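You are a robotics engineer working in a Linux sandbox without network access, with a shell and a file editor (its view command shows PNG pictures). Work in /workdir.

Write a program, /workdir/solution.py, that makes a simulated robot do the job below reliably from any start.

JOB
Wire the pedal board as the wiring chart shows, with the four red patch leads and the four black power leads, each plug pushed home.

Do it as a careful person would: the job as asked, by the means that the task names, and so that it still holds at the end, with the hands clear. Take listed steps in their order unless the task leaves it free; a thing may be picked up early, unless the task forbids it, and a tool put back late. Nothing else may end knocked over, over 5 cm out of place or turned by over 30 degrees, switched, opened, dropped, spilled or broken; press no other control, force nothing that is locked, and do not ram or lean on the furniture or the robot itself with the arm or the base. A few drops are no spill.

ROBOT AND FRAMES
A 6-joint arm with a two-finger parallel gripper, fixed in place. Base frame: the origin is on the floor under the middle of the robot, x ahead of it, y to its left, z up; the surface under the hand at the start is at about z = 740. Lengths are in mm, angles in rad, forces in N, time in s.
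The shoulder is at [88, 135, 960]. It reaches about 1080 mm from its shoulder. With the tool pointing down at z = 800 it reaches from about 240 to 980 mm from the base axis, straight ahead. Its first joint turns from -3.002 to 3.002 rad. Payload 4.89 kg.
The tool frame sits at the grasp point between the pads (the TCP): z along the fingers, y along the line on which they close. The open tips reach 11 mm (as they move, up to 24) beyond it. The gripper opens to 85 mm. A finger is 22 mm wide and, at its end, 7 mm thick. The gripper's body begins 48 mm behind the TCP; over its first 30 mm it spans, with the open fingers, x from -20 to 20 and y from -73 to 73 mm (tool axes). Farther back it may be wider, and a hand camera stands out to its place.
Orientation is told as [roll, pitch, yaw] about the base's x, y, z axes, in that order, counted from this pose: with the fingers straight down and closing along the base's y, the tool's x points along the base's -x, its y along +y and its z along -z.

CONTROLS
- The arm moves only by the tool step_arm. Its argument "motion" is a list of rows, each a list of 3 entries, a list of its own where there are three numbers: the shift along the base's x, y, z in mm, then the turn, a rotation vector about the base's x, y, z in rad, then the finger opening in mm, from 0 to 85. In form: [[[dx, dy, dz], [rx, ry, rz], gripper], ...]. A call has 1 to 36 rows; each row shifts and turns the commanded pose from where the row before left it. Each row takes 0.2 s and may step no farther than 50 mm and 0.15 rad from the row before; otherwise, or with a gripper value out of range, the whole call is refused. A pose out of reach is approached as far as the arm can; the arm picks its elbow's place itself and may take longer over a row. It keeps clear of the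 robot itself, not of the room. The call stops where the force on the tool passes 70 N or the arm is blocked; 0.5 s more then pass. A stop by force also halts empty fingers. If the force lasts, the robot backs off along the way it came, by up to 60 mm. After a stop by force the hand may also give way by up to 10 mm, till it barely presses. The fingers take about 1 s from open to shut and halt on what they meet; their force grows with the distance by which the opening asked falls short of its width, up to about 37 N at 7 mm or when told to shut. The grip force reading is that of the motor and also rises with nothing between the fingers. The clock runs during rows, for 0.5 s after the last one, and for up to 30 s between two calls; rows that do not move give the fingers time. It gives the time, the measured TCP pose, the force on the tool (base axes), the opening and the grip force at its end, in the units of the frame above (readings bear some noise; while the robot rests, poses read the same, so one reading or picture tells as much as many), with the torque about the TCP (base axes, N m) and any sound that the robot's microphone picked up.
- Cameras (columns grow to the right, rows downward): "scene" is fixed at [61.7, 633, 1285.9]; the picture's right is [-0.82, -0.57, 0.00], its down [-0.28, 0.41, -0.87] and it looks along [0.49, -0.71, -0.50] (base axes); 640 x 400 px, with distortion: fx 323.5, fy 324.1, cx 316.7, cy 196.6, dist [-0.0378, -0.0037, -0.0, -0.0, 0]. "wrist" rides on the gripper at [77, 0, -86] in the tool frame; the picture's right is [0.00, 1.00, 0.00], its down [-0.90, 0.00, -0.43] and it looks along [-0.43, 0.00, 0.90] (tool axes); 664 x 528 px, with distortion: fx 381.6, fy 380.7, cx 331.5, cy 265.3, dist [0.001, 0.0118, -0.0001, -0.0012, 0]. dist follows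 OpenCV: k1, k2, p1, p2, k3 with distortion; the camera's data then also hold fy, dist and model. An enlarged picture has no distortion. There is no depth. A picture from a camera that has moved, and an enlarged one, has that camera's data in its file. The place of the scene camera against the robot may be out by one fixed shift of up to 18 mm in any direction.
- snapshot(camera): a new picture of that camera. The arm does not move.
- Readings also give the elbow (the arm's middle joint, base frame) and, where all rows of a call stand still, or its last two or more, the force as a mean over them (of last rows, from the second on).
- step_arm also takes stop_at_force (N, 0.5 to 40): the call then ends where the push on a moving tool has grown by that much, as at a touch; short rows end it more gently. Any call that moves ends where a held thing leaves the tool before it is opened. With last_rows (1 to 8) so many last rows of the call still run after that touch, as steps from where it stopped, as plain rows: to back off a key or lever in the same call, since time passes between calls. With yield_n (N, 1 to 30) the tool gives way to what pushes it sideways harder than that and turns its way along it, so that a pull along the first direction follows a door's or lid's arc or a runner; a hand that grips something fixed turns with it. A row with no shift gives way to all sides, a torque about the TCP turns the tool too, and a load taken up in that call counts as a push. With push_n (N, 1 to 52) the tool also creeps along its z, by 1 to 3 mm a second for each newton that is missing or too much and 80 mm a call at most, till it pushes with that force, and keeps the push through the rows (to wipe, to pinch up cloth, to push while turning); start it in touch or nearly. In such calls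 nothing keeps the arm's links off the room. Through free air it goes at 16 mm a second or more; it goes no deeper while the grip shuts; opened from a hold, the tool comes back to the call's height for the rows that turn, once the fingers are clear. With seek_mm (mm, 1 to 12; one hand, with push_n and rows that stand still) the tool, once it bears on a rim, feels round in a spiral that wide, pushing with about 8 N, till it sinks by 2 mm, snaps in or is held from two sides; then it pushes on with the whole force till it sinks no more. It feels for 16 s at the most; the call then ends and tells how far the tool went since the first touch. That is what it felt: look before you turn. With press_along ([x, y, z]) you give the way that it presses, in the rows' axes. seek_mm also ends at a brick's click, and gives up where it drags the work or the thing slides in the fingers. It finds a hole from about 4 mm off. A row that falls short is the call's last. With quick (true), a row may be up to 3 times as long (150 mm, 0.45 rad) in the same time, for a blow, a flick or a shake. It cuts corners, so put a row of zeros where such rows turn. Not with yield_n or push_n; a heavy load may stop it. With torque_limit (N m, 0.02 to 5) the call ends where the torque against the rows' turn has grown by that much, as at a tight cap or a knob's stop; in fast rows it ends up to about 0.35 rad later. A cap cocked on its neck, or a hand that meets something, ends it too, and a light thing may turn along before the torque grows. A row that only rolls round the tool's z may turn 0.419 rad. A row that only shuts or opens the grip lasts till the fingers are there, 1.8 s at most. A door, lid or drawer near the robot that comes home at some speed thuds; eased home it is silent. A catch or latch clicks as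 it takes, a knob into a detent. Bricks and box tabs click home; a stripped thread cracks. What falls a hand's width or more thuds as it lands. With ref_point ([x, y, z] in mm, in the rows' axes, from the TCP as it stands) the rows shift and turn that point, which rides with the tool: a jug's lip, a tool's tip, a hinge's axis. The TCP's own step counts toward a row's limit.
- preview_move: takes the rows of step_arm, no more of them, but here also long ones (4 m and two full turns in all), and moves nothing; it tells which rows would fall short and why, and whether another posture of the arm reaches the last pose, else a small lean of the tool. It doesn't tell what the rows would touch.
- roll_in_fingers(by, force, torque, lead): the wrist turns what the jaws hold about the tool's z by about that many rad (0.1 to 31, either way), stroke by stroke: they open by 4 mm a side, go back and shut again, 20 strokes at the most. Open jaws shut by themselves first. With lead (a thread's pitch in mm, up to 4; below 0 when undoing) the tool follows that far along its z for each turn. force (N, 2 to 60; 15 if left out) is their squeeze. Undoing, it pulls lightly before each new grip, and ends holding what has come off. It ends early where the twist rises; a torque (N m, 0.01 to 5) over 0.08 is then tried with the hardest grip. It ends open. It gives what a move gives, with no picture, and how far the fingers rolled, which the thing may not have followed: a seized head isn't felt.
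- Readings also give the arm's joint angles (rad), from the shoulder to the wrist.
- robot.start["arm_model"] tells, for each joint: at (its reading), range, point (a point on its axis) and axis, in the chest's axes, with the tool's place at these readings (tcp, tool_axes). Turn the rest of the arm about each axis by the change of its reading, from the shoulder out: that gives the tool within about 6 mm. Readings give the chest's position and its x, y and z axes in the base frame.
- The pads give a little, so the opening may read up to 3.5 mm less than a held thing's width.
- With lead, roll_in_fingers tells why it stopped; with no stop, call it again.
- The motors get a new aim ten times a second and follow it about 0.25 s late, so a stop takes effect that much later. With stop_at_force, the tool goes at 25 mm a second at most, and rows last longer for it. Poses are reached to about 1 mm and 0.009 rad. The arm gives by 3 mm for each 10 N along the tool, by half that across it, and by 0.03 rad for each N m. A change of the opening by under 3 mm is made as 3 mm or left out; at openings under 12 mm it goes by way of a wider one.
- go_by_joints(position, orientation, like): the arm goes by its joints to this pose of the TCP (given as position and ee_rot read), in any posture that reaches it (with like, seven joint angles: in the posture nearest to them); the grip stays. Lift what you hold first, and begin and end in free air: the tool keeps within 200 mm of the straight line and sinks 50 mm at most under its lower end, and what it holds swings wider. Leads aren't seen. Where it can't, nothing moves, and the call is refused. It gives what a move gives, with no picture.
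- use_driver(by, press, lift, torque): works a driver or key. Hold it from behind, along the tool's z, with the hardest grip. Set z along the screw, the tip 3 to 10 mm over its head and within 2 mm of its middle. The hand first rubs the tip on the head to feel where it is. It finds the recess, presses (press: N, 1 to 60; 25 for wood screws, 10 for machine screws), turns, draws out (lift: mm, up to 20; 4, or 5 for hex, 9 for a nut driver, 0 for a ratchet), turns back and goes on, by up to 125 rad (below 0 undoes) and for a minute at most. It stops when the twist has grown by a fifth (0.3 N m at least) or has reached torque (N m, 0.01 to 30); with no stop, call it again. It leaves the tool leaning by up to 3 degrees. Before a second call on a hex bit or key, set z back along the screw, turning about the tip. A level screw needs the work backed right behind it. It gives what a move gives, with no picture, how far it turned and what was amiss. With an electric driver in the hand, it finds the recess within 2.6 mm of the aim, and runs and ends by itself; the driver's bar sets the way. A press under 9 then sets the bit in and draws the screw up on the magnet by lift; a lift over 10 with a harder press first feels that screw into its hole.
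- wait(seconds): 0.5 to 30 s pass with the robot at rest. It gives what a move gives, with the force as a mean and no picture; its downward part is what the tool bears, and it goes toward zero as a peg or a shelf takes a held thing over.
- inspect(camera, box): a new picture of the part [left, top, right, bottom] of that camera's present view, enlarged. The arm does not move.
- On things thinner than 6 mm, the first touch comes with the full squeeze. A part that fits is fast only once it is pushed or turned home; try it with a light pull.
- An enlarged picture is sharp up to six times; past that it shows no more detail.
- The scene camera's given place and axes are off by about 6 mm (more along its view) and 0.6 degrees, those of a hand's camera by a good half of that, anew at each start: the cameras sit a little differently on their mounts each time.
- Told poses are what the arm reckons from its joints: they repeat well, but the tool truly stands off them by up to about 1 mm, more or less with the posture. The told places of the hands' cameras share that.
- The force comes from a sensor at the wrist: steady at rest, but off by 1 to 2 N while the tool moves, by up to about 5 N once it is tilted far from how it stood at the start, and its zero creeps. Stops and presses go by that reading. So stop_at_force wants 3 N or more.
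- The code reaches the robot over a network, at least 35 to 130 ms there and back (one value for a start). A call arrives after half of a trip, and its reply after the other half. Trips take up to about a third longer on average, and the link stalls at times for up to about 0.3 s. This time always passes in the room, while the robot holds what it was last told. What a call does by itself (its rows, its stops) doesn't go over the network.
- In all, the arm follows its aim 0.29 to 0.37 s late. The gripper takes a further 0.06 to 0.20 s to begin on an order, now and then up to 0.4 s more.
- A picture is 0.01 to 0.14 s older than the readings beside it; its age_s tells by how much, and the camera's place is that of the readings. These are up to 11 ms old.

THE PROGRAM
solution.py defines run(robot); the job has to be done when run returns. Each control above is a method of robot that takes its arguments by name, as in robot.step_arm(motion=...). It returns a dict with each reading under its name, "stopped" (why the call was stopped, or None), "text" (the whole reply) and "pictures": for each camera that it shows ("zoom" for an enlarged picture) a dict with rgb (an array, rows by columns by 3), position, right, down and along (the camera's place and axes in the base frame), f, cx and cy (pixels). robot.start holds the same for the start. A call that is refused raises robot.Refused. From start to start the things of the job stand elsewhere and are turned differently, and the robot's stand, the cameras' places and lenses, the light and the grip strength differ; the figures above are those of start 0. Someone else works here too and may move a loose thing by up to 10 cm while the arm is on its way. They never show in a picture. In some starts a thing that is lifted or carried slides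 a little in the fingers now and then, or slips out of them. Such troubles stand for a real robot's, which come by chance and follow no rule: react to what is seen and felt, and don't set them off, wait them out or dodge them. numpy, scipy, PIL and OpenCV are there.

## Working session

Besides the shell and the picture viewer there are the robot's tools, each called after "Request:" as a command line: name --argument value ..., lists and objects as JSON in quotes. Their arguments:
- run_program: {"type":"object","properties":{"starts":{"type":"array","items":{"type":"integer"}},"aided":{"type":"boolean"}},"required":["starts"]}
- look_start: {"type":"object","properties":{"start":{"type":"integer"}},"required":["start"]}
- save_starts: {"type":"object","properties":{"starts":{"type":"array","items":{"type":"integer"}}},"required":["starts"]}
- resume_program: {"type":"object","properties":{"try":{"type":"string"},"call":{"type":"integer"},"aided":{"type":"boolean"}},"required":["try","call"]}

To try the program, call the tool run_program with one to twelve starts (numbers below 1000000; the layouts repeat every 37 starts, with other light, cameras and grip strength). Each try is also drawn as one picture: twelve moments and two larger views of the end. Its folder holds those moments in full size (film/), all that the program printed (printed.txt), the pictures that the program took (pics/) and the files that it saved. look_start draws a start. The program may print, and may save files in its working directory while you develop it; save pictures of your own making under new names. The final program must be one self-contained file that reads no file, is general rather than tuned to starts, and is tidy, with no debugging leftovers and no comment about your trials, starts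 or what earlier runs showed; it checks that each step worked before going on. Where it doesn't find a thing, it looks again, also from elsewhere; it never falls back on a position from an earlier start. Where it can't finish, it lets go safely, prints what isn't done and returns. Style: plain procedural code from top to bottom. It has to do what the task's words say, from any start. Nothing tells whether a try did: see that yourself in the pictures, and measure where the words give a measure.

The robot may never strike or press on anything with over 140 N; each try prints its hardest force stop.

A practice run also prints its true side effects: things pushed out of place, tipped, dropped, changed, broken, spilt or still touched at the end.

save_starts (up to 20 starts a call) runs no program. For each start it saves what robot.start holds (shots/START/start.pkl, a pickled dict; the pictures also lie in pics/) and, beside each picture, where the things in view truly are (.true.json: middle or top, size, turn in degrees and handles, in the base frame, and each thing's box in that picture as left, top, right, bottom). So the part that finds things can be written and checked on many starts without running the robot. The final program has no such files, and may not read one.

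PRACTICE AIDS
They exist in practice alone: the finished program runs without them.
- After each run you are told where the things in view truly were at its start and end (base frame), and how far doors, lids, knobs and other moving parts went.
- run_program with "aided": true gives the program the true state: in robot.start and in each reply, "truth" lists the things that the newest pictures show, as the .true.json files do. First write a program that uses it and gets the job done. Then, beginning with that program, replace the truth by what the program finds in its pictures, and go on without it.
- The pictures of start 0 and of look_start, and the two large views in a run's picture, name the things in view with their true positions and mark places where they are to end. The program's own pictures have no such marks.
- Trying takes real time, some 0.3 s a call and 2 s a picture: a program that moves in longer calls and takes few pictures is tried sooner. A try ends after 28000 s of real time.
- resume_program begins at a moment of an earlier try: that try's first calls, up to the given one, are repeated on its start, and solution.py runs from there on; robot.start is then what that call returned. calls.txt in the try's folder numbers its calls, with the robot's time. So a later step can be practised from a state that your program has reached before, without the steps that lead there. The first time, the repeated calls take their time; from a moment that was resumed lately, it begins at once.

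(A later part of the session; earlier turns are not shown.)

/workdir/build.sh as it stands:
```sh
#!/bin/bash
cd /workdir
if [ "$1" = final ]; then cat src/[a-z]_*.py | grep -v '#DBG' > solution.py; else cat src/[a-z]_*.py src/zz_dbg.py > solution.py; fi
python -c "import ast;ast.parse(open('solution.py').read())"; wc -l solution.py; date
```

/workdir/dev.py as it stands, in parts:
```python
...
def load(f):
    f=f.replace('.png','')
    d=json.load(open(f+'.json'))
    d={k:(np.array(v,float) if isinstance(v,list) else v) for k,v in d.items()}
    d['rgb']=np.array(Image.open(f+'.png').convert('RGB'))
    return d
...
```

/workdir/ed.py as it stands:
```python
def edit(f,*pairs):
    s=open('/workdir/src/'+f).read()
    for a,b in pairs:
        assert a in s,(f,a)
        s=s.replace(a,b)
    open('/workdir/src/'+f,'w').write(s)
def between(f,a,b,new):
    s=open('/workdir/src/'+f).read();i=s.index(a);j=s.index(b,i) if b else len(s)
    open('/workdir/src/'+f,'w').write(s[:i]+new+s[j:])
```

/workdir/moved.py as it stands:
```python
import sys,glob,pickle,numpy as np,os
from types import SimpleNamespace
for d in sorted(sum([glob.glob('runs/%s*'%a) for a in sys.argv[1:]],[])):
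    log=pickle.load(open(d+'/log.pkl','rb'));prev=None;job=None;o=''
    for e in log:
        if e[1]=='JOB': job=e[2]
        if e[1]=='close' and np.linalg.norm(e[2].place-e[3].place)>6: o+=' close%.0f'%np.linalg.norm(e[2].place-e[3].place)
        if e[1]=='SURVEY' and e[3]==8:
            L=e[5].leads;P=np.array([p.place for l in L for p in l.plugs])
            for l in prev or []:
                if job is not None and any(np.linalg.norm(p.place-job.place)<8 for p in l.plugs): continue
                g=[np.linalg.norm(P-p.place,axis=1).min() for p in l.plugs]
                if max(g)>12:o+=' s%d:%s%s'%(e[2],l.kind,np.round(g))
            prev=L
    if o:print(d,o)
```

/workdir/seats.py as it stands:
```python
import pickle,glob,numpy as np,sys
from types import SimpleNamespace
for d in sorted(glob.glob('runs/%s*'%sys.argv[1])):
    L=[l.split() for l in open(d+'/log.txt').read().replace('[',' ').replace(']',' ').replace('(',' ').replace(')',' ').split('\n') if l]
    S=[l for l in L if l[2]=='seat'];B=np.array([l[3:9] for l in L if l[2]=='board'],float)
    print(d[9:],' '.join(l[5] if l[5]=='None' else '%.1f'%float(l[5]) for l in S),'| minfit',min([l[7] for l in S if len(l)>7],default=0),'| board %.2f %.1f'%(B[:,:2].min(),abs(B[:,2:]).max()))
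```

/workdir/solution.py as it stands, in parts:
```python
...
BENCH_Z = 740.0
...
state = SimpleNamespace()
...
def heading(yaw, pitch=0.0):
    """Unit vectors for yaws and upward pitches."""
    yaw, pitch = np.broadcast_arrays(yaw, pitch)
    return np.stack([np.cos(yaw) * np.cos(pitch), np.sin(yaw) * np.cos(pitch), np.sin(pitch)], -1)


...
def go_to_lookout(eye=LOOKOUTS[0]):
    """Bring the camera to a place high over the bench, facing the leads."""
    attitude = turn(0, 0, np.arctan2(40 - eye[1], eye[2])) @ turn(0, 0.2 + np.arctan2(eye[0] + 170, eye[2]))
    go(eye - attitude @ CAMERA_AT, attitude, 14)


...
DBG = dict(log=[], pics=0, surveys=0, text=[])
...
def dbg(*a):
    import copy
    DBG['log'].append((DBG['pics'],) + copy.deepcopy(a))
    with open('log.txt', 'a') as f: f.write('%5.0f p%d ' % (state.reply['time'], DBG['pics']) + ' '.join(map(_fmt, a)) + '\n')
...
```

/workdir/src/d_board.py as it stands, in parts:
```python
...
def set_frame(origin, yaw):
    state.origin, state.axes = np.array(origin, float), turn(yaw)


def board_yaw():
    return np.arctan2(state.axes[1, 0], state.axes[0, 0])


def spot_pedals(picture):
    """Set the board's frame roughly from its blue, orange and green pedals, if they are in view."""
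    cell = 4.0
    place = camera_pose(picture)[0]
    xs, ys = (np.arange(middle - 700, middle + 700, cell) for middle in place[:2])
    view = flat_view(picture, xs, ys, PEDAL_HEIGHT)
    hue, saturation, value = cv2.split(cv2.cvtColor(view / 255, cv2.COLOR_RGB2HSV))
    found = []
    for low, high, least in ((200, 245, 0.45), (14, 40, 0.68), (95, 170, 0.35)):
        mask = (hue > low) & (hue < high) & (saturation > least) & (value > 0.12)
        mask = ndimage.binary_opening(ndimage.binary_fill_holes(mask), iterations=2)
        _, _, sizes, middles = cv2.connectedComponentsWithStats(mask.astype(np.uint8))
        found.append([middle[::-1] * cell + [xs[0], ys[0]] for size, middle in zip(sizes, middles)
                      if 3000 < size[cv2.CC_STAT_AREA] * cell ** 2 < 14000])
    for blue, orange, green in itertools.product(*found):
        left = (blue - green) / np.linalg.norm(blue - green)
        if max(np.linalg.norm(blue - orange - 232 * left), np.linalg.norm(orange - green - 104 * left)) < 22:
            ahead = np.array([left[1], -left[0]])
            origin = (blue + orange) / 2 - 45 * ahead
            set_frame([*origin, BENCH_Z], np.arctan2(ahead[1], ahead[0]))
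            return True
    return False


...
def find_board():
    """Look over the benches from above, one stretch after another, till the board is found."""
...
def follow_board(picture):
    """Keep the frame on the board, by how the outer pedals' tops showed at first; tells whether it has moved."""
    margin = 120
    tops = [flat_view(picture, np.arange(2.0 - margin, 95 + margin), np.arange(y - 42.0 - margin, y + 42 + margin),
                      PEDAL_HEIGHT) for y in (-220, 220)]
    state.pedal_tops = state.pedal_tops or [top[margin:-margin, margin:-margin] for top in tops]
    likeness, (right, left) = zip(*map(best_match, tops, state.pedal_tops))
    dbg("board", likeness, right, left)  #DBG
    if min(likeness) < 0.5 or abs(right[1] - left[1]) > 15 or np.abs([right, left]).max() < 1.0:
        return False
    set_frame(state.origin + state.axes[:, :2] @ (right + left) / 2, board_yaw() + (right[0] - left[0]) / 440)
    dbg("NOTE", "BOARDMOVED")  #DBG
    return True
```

Request:
run_program --starts '[74,76,79,80,81,82,83,85,86,88,89,90]'

```text
start 74: the program ran to its end; ended at 786 s after 414 calls; force stops 0; side effects: none; picture: runs/027_start74/film.png
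truly, at the start (base frame, mm): red patch lead middle [440.0, -735.0, 743.0]; red patch plug middle [542.0, -754.0, 747.0], turned -89.0 degrees; red patch plug middle [541.0, -712.0, 747.0], turned -89.0 degrees; black power lead middle [515.0, -656.0, 742.0]; black power plug middle [612.0, -673.0, 746.0], turned -88.0 degrees; black power plug middle [611.0, -631.0, 746.0], turned -88.0 degrees; black power lead middle [521.0, -579.0, 742.0]; black power plug middle [620.0, -588.0, 746.0], turned -83.0 degrees; black power plug middle [615.0, -546.0, 746.0], turned -83.0 degrees; red patch lead middle [475.0, -483.0, 743.0]; red patch plug middle [577.0, -497.0, 747.0], turned -86.0 degrees; red patch plug middle [575.0, -455.0, 747.0], turned -86.0 degrees; black power lead middle [502.0, -411.0, 742.0]; black power plug middle [601.0, -418.0, 746.0], turned -82.0 degrees; black power plug middle [595.0, -376.0, 746.0], turned -82.0 degrees; red patch lead middle [520.0, -304.0, 743.0]
truly, at the end (base frame, mm): red patch lead middle [573.0, -661.0, 765.0]; red patch plug middle [674.0, -687.0, 775.0], turned -92.0 degrees; red patch plug middle [675.0, -645.0, 775.0], turned -92.0 degrees; black power lead middle [581.0, -578.0, 760.0]; black power plug middle [668.0, -614.0, 775.0], turned -92.0 degrees; black power plug middle [672.0, -513.0, 775.0], turned -91.0 degrees; black power lead middle [583.0, -618.0, 762.0]; black power plug middle [664.0, -717.0, 775.0], turned -93.0 degrees; black power plug middle [671.0, -543.0, 775.0], turned -92.0 degrees; red patch lead middle [591.0, -494.0, 762.0]; red patch plug middle [678.0, -583.0, 775.0], turned -93.0 degrees; red patch plug middle [685.0, -413.0, 775.0], turned -92.0 degrees; black power lead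 middle [582.0, -428.0, 759.0]; black power plug middle [674.0, -483.0, 775.0], turned -93.0 degrees; black power plug middle [678.0, -382.0, 775.0], turned -92.0 degrees; red patch lead middle [588.0, -327.0, 764.0]
All eight leads are wired as the chart shows, each plug home.

start 76: the program ran to its end; ended at 777 s after 415 calls; force stops 0; side effects: none; picture: runs/027_start76/film.png
truly, at the start (base frame, mm): red patch lead middle [566.0, -719.0, 743.0]; red patch plug middle [669.0, -732.0, 747.0], turned -86.0 degrees; red patch plug middle [666.0, -691.0, 747.0], turned -86.0 degrees; black power lead middle [524.0, -631.0, 742.0]; black power plug middle [619.0, -657.0, 746.0], turned -93.0 degrees; black power plug middle [621.0, -615.0, 746.0], turned -93.0 degrees; black power lead middle [593.0, -587.0, 742.0]; black power plug middle [691.0, -611.0, 746.0], turned -85.0 degrees; black power plug middle [687.0, -569.0, 746.0], turned -85.0 degrees; red patch lead middle [544.0, -453.0, 743.0]; red patch plug middle [639.0, -495.0, 747.0], turned -102.0 degrees; red patch plug middle [648.0, -454.0, 747.0], turned -102.0 degrees; black power lead middle [565.0, -389.0, 742.0]; black power plug middle [662.0, -410.0, 746.0], turned -90.0 degrees; black power plug middle [662.0, -368.0, 746.0], turned -90.0 degrees; red patch lead middle [522.0, -319.0, 743.0]
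truly, at the end (base frame, mm): red patch lead middle [630.0, -656.0, 763.0]; red patch plug middle [731.0, -677.0, 775.0], turned -90.0 degrees; red patch plug middle [731.0, -635.0, 775.0], turned -90.0 degrees; black power lead middle [636.0, -620.0, 765.0]; black power plug middle [723.0, -708.0, 775.0], turned -90.0 degrees; black power plug middle [722.0, -533.0, 775.0], turned -90.0 degrees; black power lead middle [630.0, -546.0, 758.0]; black power plug middle [723.0, -604.0, 775.0], turned -90.0 degrees; black power plug middle [722.0, -503.0, 775.0], turned -89.0 degrees; red patch lead middle [640.0, -489.0, 762.0]; red patch plug middle [731.0, -572.0, 775.0], turned -90.0 degrees; red patch plug middle [730.0, -403.0, 775.0], turned -89.0 degrees; black power lead middle [628.0, -423.0, 759.0]; black power plug middle [722.0, -473.0, 775.0], turned -90.0 degrees; black power plug middle [721.0, -372.0, 775.0], turned -89.0 degrees; red patch lead middle [628.0, -321.0, 764.0]
All eight leads are wired as the chart shows, each plug home.

start 79: the program ran to its end; ended at 815 s after 442 calls; force stops 0; side effects: none; picture: runs/027_start79/film.png
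truly, at the start (base frame, mm): red patch lead middle [499.0, -690.0, 743.0]; red patch plug middle [603.0, -695.0, 747.0], turned -81.0 degrees; red patch plug middle [596.0, -653.0, 747.0], turned -81.0 degrees; black power lead middle [440.0, -571.0, 742.0]; black power plug middle [534.0, -599.0, 746.0], turned -95.0 degrees; black power plug middle [538.0, -558.0, 746.0], turned -95.0 degrees; black power lead middle [519.0, -528.0, 742.0]; black power plug middle [616.0, -552.0, 746.0], turned -89.0 degrees; black power plug middle [615.0, -510.0, 746.0], turned -89.0 degrees; red patch lead middle [487.0, -407.0, 743.0]; red patch plug middle [586.0, -436.0, 747.0], turned -94.0 degrees; red patch plug middle [590.0, -394.0, 747.0], turned -94.0 degrees; black power lead middle [502.0, -350.0, 742.0]; black power plug middle [601.0, -359.0, 746.0], turned -83.0 degrees; black power plug middle [596.0, -318.0, 746.0], turned -83.0 degrees; red patch lead middle [467.0, -246.0, 744.0]
truly, at the end (base frame, mm): red patch lead middle [567.0, -614.0, 762.0]; red patch plug middle [668.0, -635.0, 775.0], turned -89.0 degrees; red patch plug middle [667.0, -593.0, 775.0], turned -89.0 degrees; black power lead middle [572.0, -579.0, 762.0]; black power plug middle [660.0, -665.0, 775.0], turned -90.0 degrees; black power plug middle [657.0, -491.0, 775.0], turned -89.0 degrees; black power lead middle [564.0, -510.0, 758.0]; black power plug middle [658.0, -562.0, 775.0], turned -89.0 degrees; black power plug middle [657.0, -461.0, 775.0], turned -89.0 degrees; red patch lead middle [575.0, -447.0, 763.0]; red patch plug middle [666.0, -530.0, 775.0], turned -90.0 degrees; red patch plug middle [664.0, -361.0, 775.0], turned -89.0 degrees; black power lead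 middle [562.0, -381.0, 759.0]; black power plug middle [657.0, -431.0, 775.0], turned -90.0 degrees; black power plug middle [655.0, -330.0, 775.0], turned -89.0 degrees; red patch lead middle [562.0, -279.0, 764.0]
All eight leads are wired as the chart shows, each plug home.

start 80: the program ran to its end; ended at 817 s after 418 calls; force stops 0; side effects: none; picture: runs/027_start80/film.png
truly, at the start (base frame, mm): red patch lead middle [503.0, -704.0, 745.0]; red patch plug middle [579.0, -774.0, 747.0], turned -121.0 degrees; red patch plug middle [600.0, -739.0, 747.0], turned -121.0 degrees; black power lead middle [468.0, -660.0, 742.0]; black power plug middle [565.0, -676.0, 746.0], turned -94.0 degrees; black power plug middle [564.0, -638.0, 746.0], turned -88.0 degrees; black power lead middle [510.0, -593.0, 742.0]; black power plug middle [609.0, -591.0, 746.0], turned -76.0 degrees; black power plug middle [599.0, -550.0, 746.0], turned -76.0 degrees; red patch lead middle [489.0, -465.0, 743.0]; red patch plug middle [588.0, -498.0, 747.0], turned -97.0 degrees; red patch plug middle [593.0, -456.0, 747.0], turned -97.0 degrees; black power lead middle [508.0, -381.0, 742.0]; black power plug middle [606.0, -398.0, 746.0], turned -88.0 degrees; black power plug middle [604.0, -356.0, 746.0], turned -88.0 degrees; red patch lead middle [500.0, -302.0, 743.0]
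truly, at the end (base frame, mm): red patch lead middle [562.0, -655.0, 764.0]; red patch plug middle [662.0, -680.0, 775.0], turned -92.0 degrees; red patch plug middle [663.0, -638.0, 775.0], turned -92.0 degrees; black power lead middle [567.0, -568.0, 761.0]; black power plug middle [656.0, -607.0, 775.0], turned -92.0 degrees; black power plug middle [659.0, -506.0, 775.0], turned -91.0 degrees; black power lead middle [574.0, -607.0, 759.0]; black power plug middle [653.0, -710.0, 775.0], turned -92.0 degrees; black power plug middle [658.0, -536.0, 775.0], turned -92.0 degrees; red patch lead middle [577.0, -488.0, 763.0]; red patch plug middle [665.0, -575.0, 775.0], turned -92.0 degrees; red patch plug middle [670.0, -406.0, 775.0], turned -91.0 degrees; black power lead middle [568.0, -420.0, 757.0]; black power plug middle [660.0, -476.0, 775.0], turned -92.0 degrees; black power plug middle [663.0, -375.0, 775.0], turned -92.0 degrees; red patch lead middle [572.0, -320.0, 764.0]
All eight leads are wired as the chart shows, each plug home.

start 81: the program ran to its end; ended at 822 s after 417 calls; force stops 0; side effects: none; picture: runs/027_start81/film.png
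truly, at the start (base frame, mm): red patch lead middle [455.0, -697.0, 743.0]; red patch plug middle [551.0, -736.0, 747.0], turned -101.0 degrees; red patch plug middle [558.0, -695.0, 747.0], turned -101.0 degrees; black power lead middle [448.0, -597.0, 742.0]; black power plug middle [541.0, -631.0, 746.0], turned -98.0 degrees; black power plug middle [547.0, -590.0, 746.0], turned -98.0 degrees; black power lead middle [531.0, -569.0, 742.0]; black power plug middle [625.0, -607.0, 746.0], turned -79.0 degrees; black power plug middle [617.0, -566.0, 746.0], turned -79.0 degrees; red patch lead middle [475.0, -500.0, 743.0]; red patch plug middle [579.0, -495.0, 747.0], turned -75.0 degrees; red patch plug middle [569.0, -454.0, 747.0], turned -75.0 degrees; black power lead middle [488.0, -404.0, 742.0]; black power plug middle [587.0, -404.0, 746.0], turned -78.0 degrees; black power plug middle [579.0, -363.0, 746.0], turned -78.0 degrees; red patch lead middle [490.0, -305.0, 743.0]
truly, at the end (base frame, mm): red patch lead middle [561.0, -647.0, 764.0]; red patch plug middle [661.0, -671.0, 775.0], turned -91.0 degrees; red patch plug middle [663.0, -629.0, 775.0], turned -91.0 degrees; black power lead middle [564.0, -557.0, 761.0]; black power plug middle [655.0, -598.0, 775.0], turned -91.0 degrees; black power plug middle [657.0, -497.0, 775.0], turned -90.0 degrees; black power lead middle [577.0, -593.0, 762.0]; black power plug middle [652.0, -702.0, 775.0], turned -92.0 degrees; black power plug middle [657.0, -527.0, 775.0], turned -91.0 degrees; red patch lead middle [576.0, -479.0, 762.0]; red patch plug middle [664.0, -567.0, 775.0], turned -92.0 degrees; red patch plug middle [668.0, -397.0, 775.0], turned -91.0 degrees; black power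 lead middle [566.0, -414.0, 757.0]; black power plug middle [658.0, -467.0, 775.0], turned -92.0 degrees; black power plug middle [661.0, -366.0, 775.0], turned -91.0 degrees; red patch lead middle [569.0, -312.0, 764.0]
All eight leads are wired as the chart shows, each plug home.

start 82: the program ran to its end; ended at 786 s after 420 calls; force stops 0; side effects: none; picture: runs/027_start82/film.png
truly, at the start (base frame, mm): red patch lead middle [514.0, -811.0, 743.0]; red patch plug middle [614.0, -782.0, 747.0], turned -60.0 degrees; red patch plug middle [593.0, -745.0, 747.0], turned -60.0 degrees; black power lead middle [538.0, -668.0, 742.0]; black power plug middle [637.0, -678.0, 746.0], turned -84.0 degrees; black power plug middle [632.0, -637.0, 746.0], turned -84.0 degrees; black power lead middle [530.0, -531.0, 742.0]; black power plug middle [621.0, -568.0, 746.0], turned -102.0 degrees; black power plug middle [629.0, -527.0, 746.0], turned -99.0 degrees; red patch lead middle [481.0, -472.0, 743.0]; red patch plug middle [583.0, -492.0, 747.0], turned -91.0 degrees; red patch plug middle [582.0, -450.0, 747.0], turned -89.0 degrees; black power lead middle [527.0, -389.0, 742.0]; black power plug middle [624.0, -409.0, 746.0], turned -90.0 degrees; black power plug middle [624.0, -367.0, 746.0], turned -90.0 degrees; red patch lead middle [516.0, -312.0, 743.0]
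truly, at the end (base frame, mm): red patch lead middle [591.0, -667.0, 765.0]; red patch plug middle [693.0, -689.0, 775.0], turned -88.0 degrees; red patch plug middle [691.0, -647.0, 775.0], turned -88.0 degrees; black power lead middle [592.0, -587.0, 760.0]; black power plug middle [682.0, -616.0, 775.0], turned -88.0 degrees; black power plug middle [678.0, -515.0, 775.0], turned -87.0 degrees; black power lead middle [597.0, -626.0, 762.0]; black power plug middle [686.0, -720.0, 775.0], turned -89.0 degrees; black power plug middle [679.0, -545.0, 775.0], turned -88.0 degrees; red patch lead middle [596.0, -503.0, 762.0]; red patch plug middle [689.0, -584.0, 775.0], turned -89.0 degrees; red patch plug middle [683.0, -415.0, 775.0], turned -87.0 degrees; black power lead middle [582.0, -438.0, 759.0]; black power plug middle [677.0, -485.0, 775.0], turned -88.0 degrees; black power plug middle [674.0, -384.0, 775.0], turned -88.0 degrees; red patch lead middle [579.0, -336.0, 764.0]
All eight leads are wired as the chart shows, each plug home.

start 83: the program ran to its end; ended at 810 s after 418 calls; force stops 0; side effects: none; picture: runs/027_start83/film.png
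truly, at the start (base frame, mm): red patch lead middle [520.0, -760.0, 743.0]; red patch plug middle [623.0, -759.0, 747.0], turned -77.0 degrees; red patch plug middle [614.0, -718.0, 747.0], turned -78.0 degrees; black power lead middle [561.0, -638.0, 742.0]; black power plug middle [659.0, -652.0, 746.0], turned -86.0 degrees; black power plug middle [656.0, -610.0, 746.0], turned -86.0 degrees; black power lead middle [510.0, -560.0, 742.0]; black power plug middle [609.0, -571.0, 746.0], turned -84.0 degrees; black power plug middle [604.0, -529.0, 746.0], turned -84.0 degrees; red patch lead middle [542.0, -456.0, 743.0]; red patch plug middle [642.0, -482.0, 747.0], turned -93.0 degrees; red patch plug middle [644.0, -440.0, 747.0], turned -93.0 degrees; black power lead middle [562.0, -387.0, 742.0]; black power plug middle [661.0, -400.0, 746.0], turned -85.0 degrees; black power plug middle [657.0, -359.0, 746.0], turned -85.0 degrees; red patch lead middle [518.0, -296.0, 743.0]
truly, at the end (base frame, mm): red patch lead middle [627.0, -680.0, 764.0]; red patch plug middle [728.0, -699.0, 775.0], turned -89.0 degrees; red patch plug middle [727.0, -657.0, 775.0], turned -89.0 degrees; black power lead middle [634.0, -645.0, 758.0]; black power plug middle [720.0, -730.0, 775.0], turned -89.0 degrees; black power plug middle [717.0, -556.0, 775.0], turned -88.0 degrees; black power lead middle [624.0, -579.0, 758.0]; black power plug middle [718.0, -626.0, 775.0], turned -89.0 degrees; black power plug middle [716.0, -525.0, 775.0], turned -89.0 degrees; red patch lead middle [634.0, -513.0, 762.0]; red patch plug middle [726.0, -595.0, 775.0], turned -90.0 degrees; red patch plug middle [723.0, -425.0, 775.0], turned -88.0 degrees; black power lead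 middle [621.0, -448.0, 759.0]; black power plug middle [716.0, -495.0, 775.0], turned -89.0 degrees; black power plug middle [714.0, -394.0, 775.0], turned -89.0 degrees; red patch lead middle [620.0, -345.0, 764.0]
All eight leads are wired as the chart shows, each plug home.

start 85: the program ran to its end; ended at 812 s after 418 calls; force stops 0; side effects: none; picture: runs/027_start85/film.png
truly, at the start (base frame, mm): red patch lead middle [519.0, -727.0, 743.0]; red patch plug middle [613.0, -769.0, 747.0], turned -103.0 degrees; red patch plug middle [622.0, -728.0, 747.0], turned -103.0 degrees; black power lead middle [545.0, -667.0, 742.0]; black power plug middle [644.0, -675.0, 746.0], turned -82.0 degrees; black power plug middle [638.0, -633.0, 746.0], turned -82.0 degrees; black power lead middle [571.0, -540.0, 742.0]; black power plug middle [664.0, -574.0, 746.0], turned -98.0 degrees; black power plug middle [670.0, -532.0, 746.0], turned -98.0 degrees; red patch lead middle [573.0, -475.0, 743.0]; red patch plug middle [674.0, -497.0, 747.0], turned -91.0 degrees; red patch plug middle [674.0, -455.0, 747.0], turned -91.0 degrees; black power lead middle [575.0, -418.0, 742.0]; black power plug middle [674.0, -419.0, 746.0], turned -79.0 degrees; black power plug middle [666.0, -378.0, 746.0], turned -79.0 degrees; red patch lead middle [511.0, -314.0, 743.0]
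truly, at the end (base frame, mm): red patch lead middle [639.0, -661.0, 764.0]; red patch plug middle [740.0, -680.0, 775.0], turned -89.0 degrees; red patch plug middle [739.0, -638.0, 775.0], turned -89.0 degrees; black power lead middle [640.0, -574.0, 760.0]; black power plug middle [730.0, -607.0, 775.0], turned -89.0 degrees; black power plug middle [728.0, -506.0, 775.0], turned -88.0 degrees; black power lead middle [651.0, -611.0, 757.0]; black power plug middle [732.0, -711.0, 775.0], turned -89.0 degrees; black power plug middle [728.0, -536.0, 775.0], turned -89.0 degrees; red patch lead middle [646.0, -492.0, 762.0]; red patch plug middle [738.0, -576.0, 775.0], turned -89.0 degrees; red patch plug middle [734.0, -406.0, 775.0], turned -88.0 degrees; black power lead middle [633.0, -429.0, 759.0]; black power plug middle [727.0, -476.0, 775.0], turned -89.0 degrees; black power plug middle [725.0, -375.0, 775.0], turned -89.0 degrees; red patch lead middle [631.0, -326.0, 764.0]
All eight leads are wired as the chart shows, each plug home.

start 86: the program ran to its end; ended at 823 s after 415 calls; force stops 0; side effects: none; picture: runs/027_start86/film.png
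truly, at the start (base frame, mm): red patch lead middle [559.0, -704.0, 743.0]; red patch plug middle [656.0, -741.0, 747.0], turned -99.0 degrees; red patch plug middle [662.0, -699.0, 747.0], turned -99.0 degrees; black power lead middle [567.0, -588.0, 742.0]; black power plug middle [664.0, -609.0, 746.0], turned -90.0 degrees; black power plug middle [664.0, -567.0, 746.0], turned -90.0 degrees; black power lead middle [537.0, -509.0, 742.0]; black power plug middle [635.0, -524.0, 746.0], turned -87.0 degrees; black power plug middle [633.0, -483.0, 746.0], turned -87.0 degrees; red patch lead middle [509.0, -414.0, 743.0]; red patch plug middle [608.0, -446.0, 747.0], turned -96.0 degrees; red patch plug middle [612.0, -405.0, 747.0], turned -97.0 degrees; black power lead middle [535.0, -348.0, 742.0]; black power plug middle [633.0, -368.0, 746.0], turned -89.0 degrees; black power plug middle [632.0, -326.0, 746.0], turned -89.0 degrees; red patch lead middle [527.0, -270.0, 743.0]
truly, at the end (base frame, mm): red patch lead middle [633.0, -641.0, 764.0]; red patch plug middle [734.0, -663.0, 775.0], turned -90.0 degrees; red patch plug middle [735.0, -621.0, 775.0], turned -90.0 degrees; black power lead middle [641.0, -606.0, 758.0]; black power plug middle [726.0, -694.0, 775.0], turned -91.0 degrees; black power plug middle [727.0, -519.0, 775.0], turned -90.0 degrees; black power lead middle [634.0, -540.0, 758.0]; black power plug middle [727.0, -590.0, 775.0], turned -91.0 degrees; black power plug middle [727.0, -489.0, 775.0], turned -90.0 degrees; red patch lead middle [645.0, -474.0, 762.0]; red patch plug middle [735.0, -559.0, 775.0], turned -91.0 degrees; red patch plug middle [736.0, -389.0, 775.0], turned -90.0 degrees; black power lead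 middle [634.0, -409.0, 759.0]; black power plug middle [728.0, -459.0, 775.0], turned -91.0 degrees; black power plug middle [728.0, -358.0, 775.0], turned -90.0 degrees; red patch lead middle [636.0, -306.0, 764.0]
All eight leads are wired as the chart shows, each plug home.

start 88: the program ran to its end; ended at 853 s after 437 calls; force stops 0; side effects: none; picture: runs/027_start88/film.png
truly, at the start (base frame, mm): red patch lead middle [546.0, -743.0, 743.0]; red patch plug middle [648.0, -727.0, 747.0], turned -69.0 degrees; red patch plug middle [634.0, -687.0, 747.0], turned -70.0 degrees; black power lead middle [502.0, -530.0, 742.0]; black power plug middle [585.0, -583.0, 746.0], turned -110.0 degrees; black power plug middle [600.0, -543.0, 746.0], turned -110.0 degrees; black power lead middle [581.0, -522.0, 743.0]; black power plug middle [670.0, -558.0, 746.0], turned -104.0 degrees; black power plug middle [679.0, -517.0, 746.0], turned -104.0 degrees; red patch lead middle [530.0, -446.0, 743.0]; red patch plug middle [634.0, -443.0, 747.0], turned -77.0 degrees; red patch plug middle [624.0, -402.0, 747.0], turned -77.0 degrees; black power lead middle [565.0, -339.0, 742.0]; black power plug middle [662.0, -360.0, 746.0], turned -90.0 degrees; black power plug middle [662.0, -318.0, 746.0], turned -90.0 degrees; red patch lead middle [554.0, -288.0, 744.0]
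truly, at the end (base frame, mm): red patch lead middle [636.0, -625.0, 764.0]; red patch plug middle [737.0, -646.0, 775.0], turned -89.0 degrees; red patch plug middle [737.0, -604.0, 775.0], turned -89.0 degrees; black power lead middle [644.0, -593.0, 758.0]; black power plug middle [729.0, -677.0, 775.0], turned -90.0 degrees; black power plug middle [727.0, -502.0, 775.0], turned -89.0 degrees; black power lead middle [635.0, -528.0, 757.0]; black power plug middle [728.0, -573.0, 775.0], turned -90.0 degrees; black power plug middle [727.0, -472.0, 775.0], turned -89.0 degrees; red patch lead middle [645.0, -459.0, 763.0]; red patch plug middle [736.0, -542.0, 775.0], turned -90.0 degrees; red patch plug middle [734.0, -372.0, 775.0], turned -89.0 degrees; black power lead middle [632.0, -392.0, 759.0]; black power plug middle [727.0, -442.0, 775.0], turned -90.0 degrees; black power plug middle [725.0, -341.0, 775.0], turned -89.0 degrees; red patch lead middle [632.0, -291.0, 764.0]
All eight leads are wired as the chart shows, each plug home.

start 89: the program ran to its end; ended at 826 s after 432 calls; force stops 0; side effects: none; picture: runs/027_start89/film.png
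truly, at the start (base frame, mm): red patch lead middle [498.0, -824.0, 743.0]; red patch plug middle [601.0, -822.0, 747.0], turned -77.0 degrees; red patch plug middle [592.0, -781.0, 747.0], turned -77.0 degrees; black power lead middle [486.0, -723.0, 742.0]; black power plug middle [585.0, -719.0, 746.0], turned -75.0 degrees; black power plug middle [574.0, -678.0, 746.0], turned -75.0 degrees; black power lead middle [509.0, -609.0, 742.0]; black power plug middle [605.0, -632.0, 746.0], turned -91.0 degrees; black power plug middle [606.0, -590.0, 746.0], turned -91.0 degrees; red patch lead middle [517.0, -519.0, 743.0]; red patch plug middle [617.0, -546.0, 747.0], turned -93.0 degrees; red patch plug middle [619.0, -504.0, 747.0], turned -93.0 degrees; black power lead middle [488.0, -426.0, 742.0]; black power plug middle [580.0, -464.0, 746.0], turned -100.0 degrees; black power plug middle [587.0, -422.0, 746.0], turned -100.0 degrees; red patch lead middle [511.0, -349.0, 743.0]
truly, at the end (base frame, mm): red patch lead middle [570.0, -721.0, 764.0]; red patch plug middle [671.0, -742.0, 775.0], turned -89.0 degrees; red patch plug middle [670.0, -700.0, 775.0], turned -90.0 degrees; black power lead middle [568.0, -622.0, 757.0]; black power plug middle [662.0, -669.0, 775.0], turned -90.0 degrees; black power plug middle [661.0, -569.0, 775.0], turned -89.0 degrees; black power lead middle [576.0, -687.0, 760.0]; black power plug middle [663.0, -773.0, 775.0], turned -90.0 degrees; black power plug middle [661.0, -599.0, 775.0], turned -89.0 degrees; red patch lead middle [579.0, -555.0, 763.0]; red patch plug middle [670.0, -638.0, 775.0], turned -90.0 degrees; red patch plug middle [669.0, -469.0, 775.0], turned -89.0 degrees; black power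 lead middle [567.0, -491.0, 759.0]; black power plug middle [661.0, -538.0, 775.0], turned -90.0 degrees; black power plug middle [660.0, -438.0, 775.0], turned -89.0 degrees; red patch lead middle [567.0, -387.0, 764.0]
All eight leads are wired as the chart shows, each plug home.

start 90: the program ran to its end; ended at 929 s after 481 calls; force stops 0; side effects: none; picture: runs/027_start90/film.png
truly, at the start (base frame, mm): red patch lead middle [499.0, -700.0, 744.0]; red patch plug middle [587.0, -755.0, 747.0], turned -110.0 degrees; red patch plug middle [601.0, -716.0, 747.0], turned -110.0 degrees; black power lead middle [511.0, -644.0, 742.0]; black power plug middle [609.0, -658.0, 746.0], turned -86.0 degrees; black power plug middle [606.0, -616.0, 746.0], turned -86.0 degrees; black power lead middle [473.0, -558.0, 742.0]; black power plug middle [570.0, -575.0, 746.0], turned -87.0 degrees; black power plug middle [568.0, -533.0, 746.0], turned -87.0 degrees; red patch lead middle [462.0, -483.0, 743.0]; red patch plug middle [565.0, -489.0, 747.0], turned -81.0 degrees; red patch plug middle [559.0, -447.0, 747.0], turned -81.0 degrees; black power lead middle [487.0, -392.0, 742.0]; black power plug middle [584.0, -409.0, 746.0], turned -88.0 degrees; black power plug middle [583.0, -367.0, 746.0], turned -88.0 degrees; red patch lead middle [464.0, -313.0, 743.0]
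truly, at the end (base frame, mm): red patch lead middle [574.0, -661.0, 759.0]; red patch plug middle [673.0, -686.0, 775.0], turned -92.0 degrees; red patch plug middle [674.0, -644.0, 775.0], turned -92.0 degrees; black power lead middle [592.0, -600.0, 765.0]; black power plug middle [667.0, -613.0, 775.0], turned -92.0 degrees; black power plug middle [670.0, -512.0, 775.0], turned -91.0 degrees; black power lead middle [581.0, -622.0, 762.0]; black power plug middle [664.0, -717.0, 775.0], turned -92.0 degrees; black power plug middle [669.0, -542.0, 775.0], turned -92.0 degrees; red patch lead middle [589.0, -495.0, 762.0]; red patch plug middle [676.0, -582.0, 775.0], turned -92.0 degrees; red patch plug middle [682.0, -413.0, 775.0], turned -91.0 degrees; black power lead middle [583.0, -441.0, 759.0]; black power plug middle [671.0, -482.0, 775.0], turned -92.0 degrees; black power plug middle [674.0, -381.0, 775.0], turned -92.0 degrees; red patch lead middle [583.0, -327.0, 764.0]
All eight leads are wired as the chart shows, each plug home.
```

```bash
cd /workdir; python summ.py 027; python seats.py 027 | awk '{printf "%s ",$1; for(i=NF-22;i<=NF;i++) printf "%s ",$i; print ""}'; python moved.py 027
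```

```text
027_start74  0:Dr9/s-1+ 1:Su1/s 2:Su3/s 3:Ch9/s 4:PhO+ 5:ChI/sw+ 6:ChO+ 7:DeI+ 8:Su2/s 9:Ph9/s 10:PhI+ 11:DrO+ 12:Su4+ 13:De9+ 14:DeO/s/BOARDMOVED 15:AmI+ END16 OK
027_start76  0:Su3/s 1:Ch9/s 2:Su2/s 3:Ph9/s 4:PhO/sw-+ 5:ChI/sw+ 6:ChO+ 7:DeI+ 8:PhI+ 9:DrO+ 10:Su4/s 11:De9/s 12:DeO+ 13:AmI+ 14:Su1/s 15:Dr9/s END16 OK
027_start79  0:Su2/s 1:Ph9/s 2:PhI-+ 3:DrO-+ [4:7leads] [5:7leads] 6:Su1/sw+ 7:Dr9/sw/s/BOARDMOVED 8:Su3+ 9:Ch9/s 10:ChO+ 11:DeI/s-5+ 12:PhO/ASIDEc/w4.4 13:PhO+ 14:ChI/sw+ 15:Su4+ 16:De9/s 17:DeO+ 18:AmI+ END16 OK
027_start80  0:Su1/s 1:Dr9/s 2:Su3/s 3:Ch9/s 4:PhO+ 5:ChI/sw+ 6:ChO/s-4+ 7:DeI/sw+ 8:Su2/s 9:Ph9/SIDE/s 10:PhI+ 11:DrO+/BOARDMOVED 12:Su4+ 13:De9+ 14:DeO+ 15:AmI+ END16 OK
027_start81  0:Su1/s 1:Dr9/s 2:Su3/s 3:Ch9/s 4:PhO+ 5:ChI/sw+ 6:ChO+ 7:DeI/sw+ 8:Su2/sw/s 9:Ph9/sw/s 10:PhI+ 11:DrO+ 12:Su4/s 13:De9/s 14:DeO+ 15:AmI/s-7+ END16 OK
027_start82  0:Dr9/s 1:Su1/s 2:Su3/s 3:Ch9/s 4:ChO+ 5:DeI-+ 6:PhO/sw+ 7:ChI/sw+ 8:Su2/s 9:Ph9/s 10:PhI-+ 11:DrO+ 12:Su4/s 13:De9+/BOARDMOVED 14:DeO+ 15:AmI/s-8+ END16 OK
027_start83  0:Su1/s 1:Dr9/s/BOARDMOVED 2:Ph9/s-2+ 3:Su2/s 4:PhO+ 5:ChI+ 6:Su3/s 7:Ch9/s 8:ChO/sw+ 9:DeI+ 10:Su4/s 11:De9+ 12:PhI-+/BOARDMOVED 13:DrO+ 14:DeO+ 15:AmI+ END16 OK
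027_start85  0:Su3/s 1:Ch9/s 2:ChO+ 3:DeI/sw+ 4:Dr9/s 5:Su1/s 6:PhO+ 7:ChI/sw+ 8:Su2/s 9:Ph9/SIDE/s 10:PhI+ 11:DrO-+ 12:Su4+ 13:De9+ 14:DeO+ 15:AmI+ END16 OK
027_start86  0:Su1/s 1:Dr9/s 2:Ph9/s 3:Su2/s 4:PhO+ 5:ChI+/BOARDMOVED 6:Su3/s 7:Ch9/s 8:ChO+ 9:DeI+ 10:PhI/sw+ 11:DrO/s-8-+ 12:Su4/s 13:De9/s 14:DeO+ 15:AmI/s-9+ END16 OK
027_start88  0:Su2/s 1:Ph9/s 2:Dr9/sw/s 3:Su1/sw/blk10 4:Su1/sw/s 5:PhI+ 6:DrO+ 7:Su3+ 8:Ch9/s 9:ChO+ 10:DeI/sw+ 11:PhO/sw+ 12:ChI/sw+ 13:Su4/s 14:De9+ 15:DeO-+ 16:AmI/s-7+ END16 OK
027_start89  0:Su2/s 1:Ph9/s 2:PhI+ 3:DrO+ 4:Dr9/s [5:7leads] 6:Su1/ASIDEc/w2.3 7:Su1/sw/s 8:PhO+ 9:ChI+ 10:Su3/s 11:Ch9/s 12:ChO+ 13:DeI/sw/s-6+ 14:Su4/s 15:De9/s 16:DeO+ 17:AmI+ END16 OK
027_start90  0:Su2/s 1:Ph9/s 2:PhI+ 3:DrO/s-9+ 4:Su3+ 5:Ch9/s 6:Dr9/sw/s 7:Su1+ 8:PhO+ 9:ChI/sw/blk12 10:ChI/ASIDE 11:ChI/SIDE+ 12:ChO+ 13:DeI+ 14:Su4+ 15:De9/s 16:DeO+ 17:AmI+/GAP SUPPLY 3 1.0 END16 OK
start74 0.5 0.5 0.2 0.2 0.0 0.2 0.5 0.2 0.2 0.0 0.2 0.2 0.0 0.2 0.0 0.8 | minfit 0.57 | board 0.97 1.0 
start76 1.5 1.0 1.0 1.0 0.8 1.2 1.2 1.0 1.0 1.0 1.0 1.0 1.2 1.2 1.2 1.2 | minfit 0.54 | board 0.96 0.6 
start79 1.5 1.2 1.5 1.5 1.5 1.5 1.0 1.5 1.8 1.5 1.8 1.8 1.8 2.2 2.0 1.8 | minfit 0.55 | board 0.98 1.2 
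start80 1.0 1.0 1.2 1.8 1.2 1.0 1.2 1.0 1.2 1.2 1.5 1.8 1.5 1.8 1.8 1.8 | minfit 0.56 | board 0.97 1.1 
start81 2.0 1.5 1.5 1.2 1.2 1.0 1.8 1.0 1.2 1.0 1.0 1.0 1.2 1.5 1.2 0.8 | minfit 0.52 | board 0.95 0.7 
start82 0.5 0.5 0.2 0.5 0.5 0.5 0.2 0.5 0.2 0.2 0.5 0.8 0.5 0.8 0.8 0.5 | minfit 0.57 | board 0.96 1.4 
start83 0.8 0.8 0.5 0.2 0.8 0.5 0.8 0.8 0.8 1.2 0.8 1.2 1.2 1.0 1.2 1.5 | minfit 0.60 | board 0.97 1.2 
start85 0.5 1.2 1.2 1.2 1.0 1.0 1.5 1.0 1.5 1.5 1.2 1.2 1.5 2.0 1.8 2.0 | minfit 0.55 | board 0.97 0.7 
start86 1.0 1.0 0.8 0.5 0.5 0.8 0.5 0.8 0.5 0.2 1.0 0.8 0.0 0.5 0.5 0.8 | minfit 0.58 | board 0.96 1.0 
start88 1.5 1.2 1.2 1.5 1.5 1.2 1.0 1.5 1.5 1.5 2.0 2.0 1.5 1.0 1.5 1.2 | minfit 0.57 | board 0.96 1.0 
start89 1.2 1.2 1.2 1.2 1.2 1.2 0.8 1.2 1.5 1.2 1.5 1.2 1.0 0.8 1.0 1.2 | minfit 0.60 | board 0.95 0.7 
start90 1.5 1.2 1.2 1.0 1.0 1.0 1.2 0.8 1.2 1.2 1.2 1.5 1.5 1.8 1.5 1.8 | minfit 0.55 | board 0.95 0.6 
runs/027_start85  s4:black[ 1. 16.]
runs/027_start86  s9:black[ 1. 15.]
```

```bash
cd /workdir && python - <<'EOF'
from ed import *
edit('d_board.py',('''            origin = (blue + orange) / 2 - 45 * ahead
            set_frame([*origin, BENCH_Z], np.arctan2(ahead[1], ahead[0]))
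''','''            shift_frame((blue + orange) / 2 - 45 * ahead, np.arctan2(ahead[1], ahead[0]))
'''),
('''def spot_pedals(''','''def shift_frame(shift, yaw):
    set_frame(state.origin + state.axes[:, :2] @ shift, board_yaw() + yaw)


def spot_pedals('''),
('''    if min(likeness) < 0.5 or abs(right[1] - left[1]) > 15 or np.abs([right, left]).max() < 1.0:
        return False
    set_frame(state.origin + state.axes[:, :2] @ (right + left) / 2, board_yaw() + (right[0] - left[0]) / 440)
    dbg("NOTE", "BOARDMOVED")  #DBG
''','''    if min(likeness) > 0.6 and abs(right[1] - left[1]) < 15:
        if np.abs([right, left]).max() < 1.0:
            return False
        shift_frame((right + left) / 2, (right[0] - left[0]) / 440)
    elif not spot_pedals(picture):
        find_board()
    dbg("NOTE", "BOARDMOVED")  #DBG
'''))
EOF
cat > inject2.py <<'EOF'

_survey = survey
CNT = [0]
def survey():
    CNT[0] += 1
    r = np.random.default_rng(int(abs(state.origin[0]) * 1000))
    if CNT[0] in (3, 8, 13):
        go_to_lookout()
        d = 95 * heading(r.uniform(1.2, 5.1))[:2]; a = r.choice([-1, 1]) * {3: 0.05, 8: 0.2, 13: 0.4}[CNT[0]]
        dbg("NOTE", "knock(%.0f,%.0f,%.2f)" % (*d, a))
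        shift_frame(d, a)
    _survey()
EOF
./build.sh; cat inject2.py >> solution.py; python -c "import solution"; python - <<'EOF'
import glob,pickle,numpy as np,collections
from types import SimpleNamespace
G=collections.defaultdict(list)
for d in sorted(glob.glob('/workdir/runs/02[3-7]*')):
    o,a,m=pickle.load(open(d+'/cal.pkl','rb'));log=pickle.load(open(d+'/log.pkl','rb'))
    e=next(e for e in log if e[1]=='SURVEY')
    P=np.array([o+a@p.place for l in e[5].leads for p in l.plugs]+[o])
    G[int(d.split('start')[1])%37].append((d[-11:],P))
print([ (k,[round(np.linalg.norm(P[:,None]-v[0][1],axis=2).min(1).max()) for _,P in v[1:]]) for k,v in sorted(G.items())])
EOF
```

```text
1307 solution.py
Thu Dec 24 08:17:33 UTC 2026
[(0, [2, 2]), (1, [1]), (2, [4]), (3, [1]), (4, [3]), (5, [2]), (6, [2, 2]), (7, [2]), (8, [2]), (9, [2]), (10, [3]), (11, [1, 2]), (12, [2]), (13, [1, 3, 2]), (14, [2, 3]), (15, [3, 2]), (16, [3, 3]), (17, [2, 2]), (18, [1]), (19, [1])]
```

Request:
run_program --starts '[111,113,125]'

```text
start 111: the program ran to its end; ended at 691 s after 373 calls; force stops 0; side effects: none; picture: runs/028_start111/film.png
truly, at the start (base frame, mm): red patch lead middle [440.0, -735.0, 743.0]; red patch plug middle [542.0, -754.0, 747.0], turned -89.0 degrees; red patch plug middle [541.0, -712.0, 747.0], turned -89.0 degrees; black power lead middle [515.0, -656.0, 742.0]; black power plug middle [612.0, -673.0, 746.0], turned -88.0 degrees; black power plug middle [611.0, -631.0, 746.0], turned -88.0 degrees; black power lead middle [521.0, -579.0, 742.0]; black power plug middle [620.0, -588.0, 746.0], turned -83.0 degrees; black power plug middle [615.0, -546.0, 746.0], turned -83.0 degrees; red patch lead middle [475.0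, -483.0, 743.0]; red patch plug middle [577.0, -497.0, 747.0], turned -86.0 degrees; red patch plug middle [575.0, -455.0, 747.0], turned -86.0 degrees; black power lead middle [502.0, -411.0, 742.0]; black power plug middle [601.0, -418.0, 746.0], turned -82.0 degrees; black power plug middle [595.0, -376.0, 746.0], turned -82.0 degrees; red patch lead middle [520.0, -304.0, 743.0]
truly, at the end (base frame, mm): red patch lead middle [574.0, -661.0, 765.0]; red patch plug middle [674.0, -687.0, 775.0], turned -92.0 degrees; red patch plug middle [676.0, -645.0, 775.0], turned -92.0 degrees; black power lead middle [581.0, -578.0, 761.0]; black power plug middle [669.0, -614.0, 775.0], turned -91.0 degrees; black power plug middle [673.0, -513.0, 775.0], turned -91.0 degrees; black power lead middle [584.0, -618.0, 762.0]; black power plug middle [665.0, -718.0, 775.0], turned -93.0 degrees; black power plug middle [672.0, -543.0, 775.0], turned -92.0 degrees; red patch lead middle [592.0, -495.0, 762.0]; red patch plug middle [678.0, -583.0, 775.0], turned -93.0 degrees; red patch plug middle [685.0, -414.0, 775.0], turned -92.0 degrees; black power lead middle [583.0, -428.0, 759.0]; black power plug middle [674.0, -483.0, 775.0], turned -93.0 degrees; black power plug middle [678.0, -382.0, 775.0], turned -92.0 degrees; red patch lead middle [588.0, -327.0, 764.0]
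Stopped: the pedal board wasn't found. Not wired: DRIVE OUT - PHASE IN, DELAY OUT - AMP IN, SUPPLY 4 - DELAY 9V.

start 113: the program ran to its end; ended at 863 s after 469 calls; force stops 0; side effects: none; picture: runs/028_start113/film.png
truly, at the start (base frame, mm): red patch lead middle [566.0, -719.0, 743.0]; red patch plug middle [669.0, -732.0, 747.0], turned -86.0 degrees; red patch plug middle [666.0, -691.0, 747.0], turned -86.0 degrees; black power lead middle [524.0, -631.0, 742.0]; black power plug middle [619.0, -657.0, 746.0], turned -93.0 degrees; black power plug middle [621.0, -615.0, 746.0], turned -93.0 degrees; black power lead middle [593.0, -587.0, 742.0]; black power plug middle [691.0, -611.0, 746.0], turned -85.0 degrees; black power plug middle [687.0, -569.0, 746.0], turned -85.0 degrees; red patch lead middle [544.0, -453.0, 743.0]; red patch plug middle [639.0, -495.0, 747.0], turned -102.0 degrees; red patch plug middle [648.0, -454.0, 747.0], turned -102.0 degrees; black power lead middle [565.0, -389.0, 742.0]; black power plug middle [662.0, -410.0, 746.0], turned -90.0 degrees; black power plug middle [662.0, -368.0, 746.0], turned -90.0 degrees; red patch lead middle [522.0, -319.0, 743.0]
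truly, at the end (base frame, mm): red patch lead middle [631.0, -656.0, 763.0]; red patch plug middle [732.0, -677.0, 775.0], turned -90.0 degrees; red patch plug middle [732.0, -635.0, 775.0], turned -90.0 degrees; black power lead middle [637.0, -620.0, 765.0]; black power plug middle [724.0, -708.0, 775.0], turned -90.0 degrees; black power plug middle [722.0, -533.0, 776.0], turned -89.0 degrees; black power lead middle [630.0, -547.0, 758.0]; black power plug middle [723.0, -604.0, 775.0], turned -90.0 degrees; black power plug middle [722.0, -503.0, 775.0], turned -89.0 degrees; red patch lead middle [640.0, -489.0, 762.0]; red patch plug middle [731.0, -572.0, 775.0], turned -90.0 degrees; red patch plug middle [730.0, -403.0, 775.0], turned -89.0 degrees; black power lead middle [628.0, -423.0, 759.0]; black power plug middle [722.0, -473.0, 775.0], turned -90.0 degrees; black power plug middle [721.0, -372.0, 775.0], turned -89.0 degrees; red patch lead middle [629.0, -321.0, 764.0]
All eight leads are wired as the chart shows, each plug home.

start 125: the program ran to its end; ended at 640 s after 333 calls; force stops 0; side effects: none; picture: runs/028_start125/film.png
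truly, at the start (base frame, mm): red patch lead middle [546.0, -743.0, 743.0]; red patch plug middle [648.0, -727.0, 747.0], turned -69.0 degrees; red patch plug middle [633.0, -688.0, 747.0], turned -70.0 degrees; black power lead middle [502.0, -530.0, 742.0]; black power plug middle [585.0, -583.0, 746.0], turned -110.0 degrees; black power plug middle [600.0, -544.0, 746.0], turned -110.0 degrees; black power lead middle [581.0, -523.0, 743.0]; black power plug middle [669.0, -558.0, 746.0], turned -104.0 degrees; black power plug middle [679.0, -517.0, 746.0], turned -104.0 degrees; red patch lead middle [530.0, -446.0, 743.0]; red patch plug middle [633.0, -444.0, 747.0], turned -77.0 degrees; red patch plug middle [624.0, -403.0, 747.0], turned -77.0 degrees; black power lead middle [565.0, -339.0, 742.0]; black power plug middle [662.0, -360.0, 746.0], turned -90.0 degrees; black power plug middle [662.0, -318.0, 746.0], turned -90.0 degrees; red patch lead middle [554.0, -288.0, 744.0]
truly, at the end (base frame, mm): red patch lead middle [637.0, -626.0, 764.0]; red patch plug middle [738.0, -646.0, 775.0], turned -89.0 degrees; red patch plug middle [737.0, -604.0, 775.0], turned -89.0 degrees; black power lead middle [644.0, -594.0, 759.0]; black power plug middle [730.0, -677.0, 775.0], turned -89.0 degrees; black power plug middle [728.0, -503.0, 775.0], turned -89.0 degrees; black power lead middle [636.0, -528.0, 757.0]; black power plug middle [728.0, -573.0, 775.0], turned -90.0 degrees; black power plug middle [727.0, -473.0, 775.0], turned -89.0 degrees; red patch lead middle [610.0, -526.0, 752.0]; red patch plug middle [736.0, -542.0, 775.0], turned -89.0 degrees; red patch plug middle [610.0, -399.0, 747.0], turned -12.0 degrees; black power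 lead middle [633.0, -394.0, 758.0]; black power plug middle [727.0, -442.0, 775.0], turned -89.0 degrees; black power plug middle [726.0, -342.0, 775.0], turned -89.0 degrees; red patch lead middle [632.0, -291.0, 764.0]
Stopped: the pedal board wasn't found. Not wired: PHASE OUT - CHORUS IN, DELAY OUT - AMP IN, SUPPLY 4 - DELAY 9V.
```

```bash
cd /workdir && python summ.py 028 | sed 's/BOARDMOVED/BM/g'; for s in 111 113 125; do grep -A7 knock runs/028_start$s/log.txt | grep -e knock -e board | cut -c1-100; done; tail -n 75 runs/028_start125/calls.txt | grep snapshot | head -3
```

```text
028_start111  0:Dr9/s 1:Su1/s/knock(-26,91,0.05)/BM 2:Su3/s 3:Ch9/s 4:ChO/s-5+ 5:DeI+ 6:PhO+/knock(32,-90,-0.20)/BM 7:ChI/sw/s-12+ 8:Su2/s 9:Ph9+ 10:PhI/s-7+ 11:DrO-+/knock(-60,-74,0.40) END12 | Stopped: the pedal board wasn't found. Not wired: DRIVE OUT - PHASE IN, DELAY OUT - AMP IN, SUPPLY 4 - DELAY 9V.
028_start113  0:Su2/s 1:Ph9/s/knock(-57,-76,0.05)/BM 2:Su3+ 3:Ch9+ 4:PhO/sw+ 5:ChI/sw+ 6:ChO+/knock(-95,4,-0.20)/BM 7:DeI+ 8:Su4/s 9:De9+ 10:DeO+ 11:AmI+/knock(-88,36,0.40)/BM/BM/BM 12:PhI+ 13:DrO/s-9+ 14:Su1/s0+ 15:Dr9/sw/s END16 OK
028_start125  0:Su2+ 1:Ph9/s/knock(-23,92,0.05)/BM/BM 2:PhI/s-8+ 3:DrO+/BM 4:Su3/s-2+ 5:Ch9/s 6:ChO+/knock(-90,31,0.20)/BM/BM/BM 7:DeI/sw+ 8:Dr9/s 9:Su1/sw/s 10:PhO/sw+ 11:ChI/sw/blk9/knock(-94,-10,-0.40) END11 | Stopped: the pedal board wasn't found. Not wired: PHASE OUT - CHORUS IN, DELAY OUT - AMP IN, SUPPLY 4 - DELAY 9V.
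  121 p8 NOTE knock(-26,91,0.05)
  122 p8 board (0.93 0.39) [ 11.03 -95.1 ] [ 56.43 -39.27]
  151 p8 board (0.99 0.98) [-0.1  -0.14] [-0.31 -0.29]
  373 p28 NOTE knock(32,-90,-0.20)
  375 p28 board (0.60 0.49) [-6.96 98.39] [-92.67  89.65]
  404 p28 board (0.99 0.99) [0.09 0.17] [0.17 0.01]
  645 p48 NOTE knock(-60,-74,0.40)
  647 p48 board (0.45 0.36) [-1.76 47.39] [ 31.43 -95.67]
  120 p8 NOTE knock(-57,-76,0.05)
  122 p8 board (0.77 0.43) [49.2  69.96] [71.54 69.45]
  151 p8 board (0.98 0.96) [0.88 0.03] [0.63 0.17]
  380 p28 NOTE knock(-95,4,-0.20)
  382 p28 board (0.38 0.38) [ 55.48 110.16] [51.92 24.7 ]
  411 p28 board (0.97 0.98) [-0.07  0.24] [-0.15  0.06]
  644 p48 NOTE knock(-88,36,0.40)
  646 p48 board (0.33 0.29) [-21.95 -69.25] [ 43.11 -90.35]
  648 p48 board (0.83 0.83) [-6.17 -9.08] [13.07 -9.86]
  649 p48 board (0.99 0.97) [0.18 2.95] [-0.07  2.71]
  650 p48 board (0.98 0.97) [0.07 0.13] [ 0.12 -0.01]
  117 p8 NOTE knock(-23,92,0.05)
  119 p8 board (0.79 0.30) [  8.11 -96.3 ] [ 70.6  -41.15]
  120 p8 board (0.96 0.94) [ -2.09 -14.19] [ -6.4  -14.18]
  122 p8 board (0.96 0.96) [ 0.44 -0.14] [-0.02 -0.33]
  365 p28 NOTE knock(-90,31,0.20)
  366 p28 board (0.52 0.27) [ 38.08 -57.26] [83.42 -7.31]
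  368 p28 board (0.76 0.75) [-0.98  9.19] [27.6   8.36]
  370 p28 board (0.97 0.97) [0.13 4.8 ] [-0.19  5.04]
  371 p28 board (0.97 0.98) [-0.22 -0.12] [-0.06 -0.09]
  594 p48 NOTE knock(-94,-10,-0.40)
  596 p48 board (0.27 0.30) [ 116.66 -111.98] [ 12.58 114.82]
265 517.5 s snapshot
290 568.6 s snapshot
304 595.7 s snapshot
```

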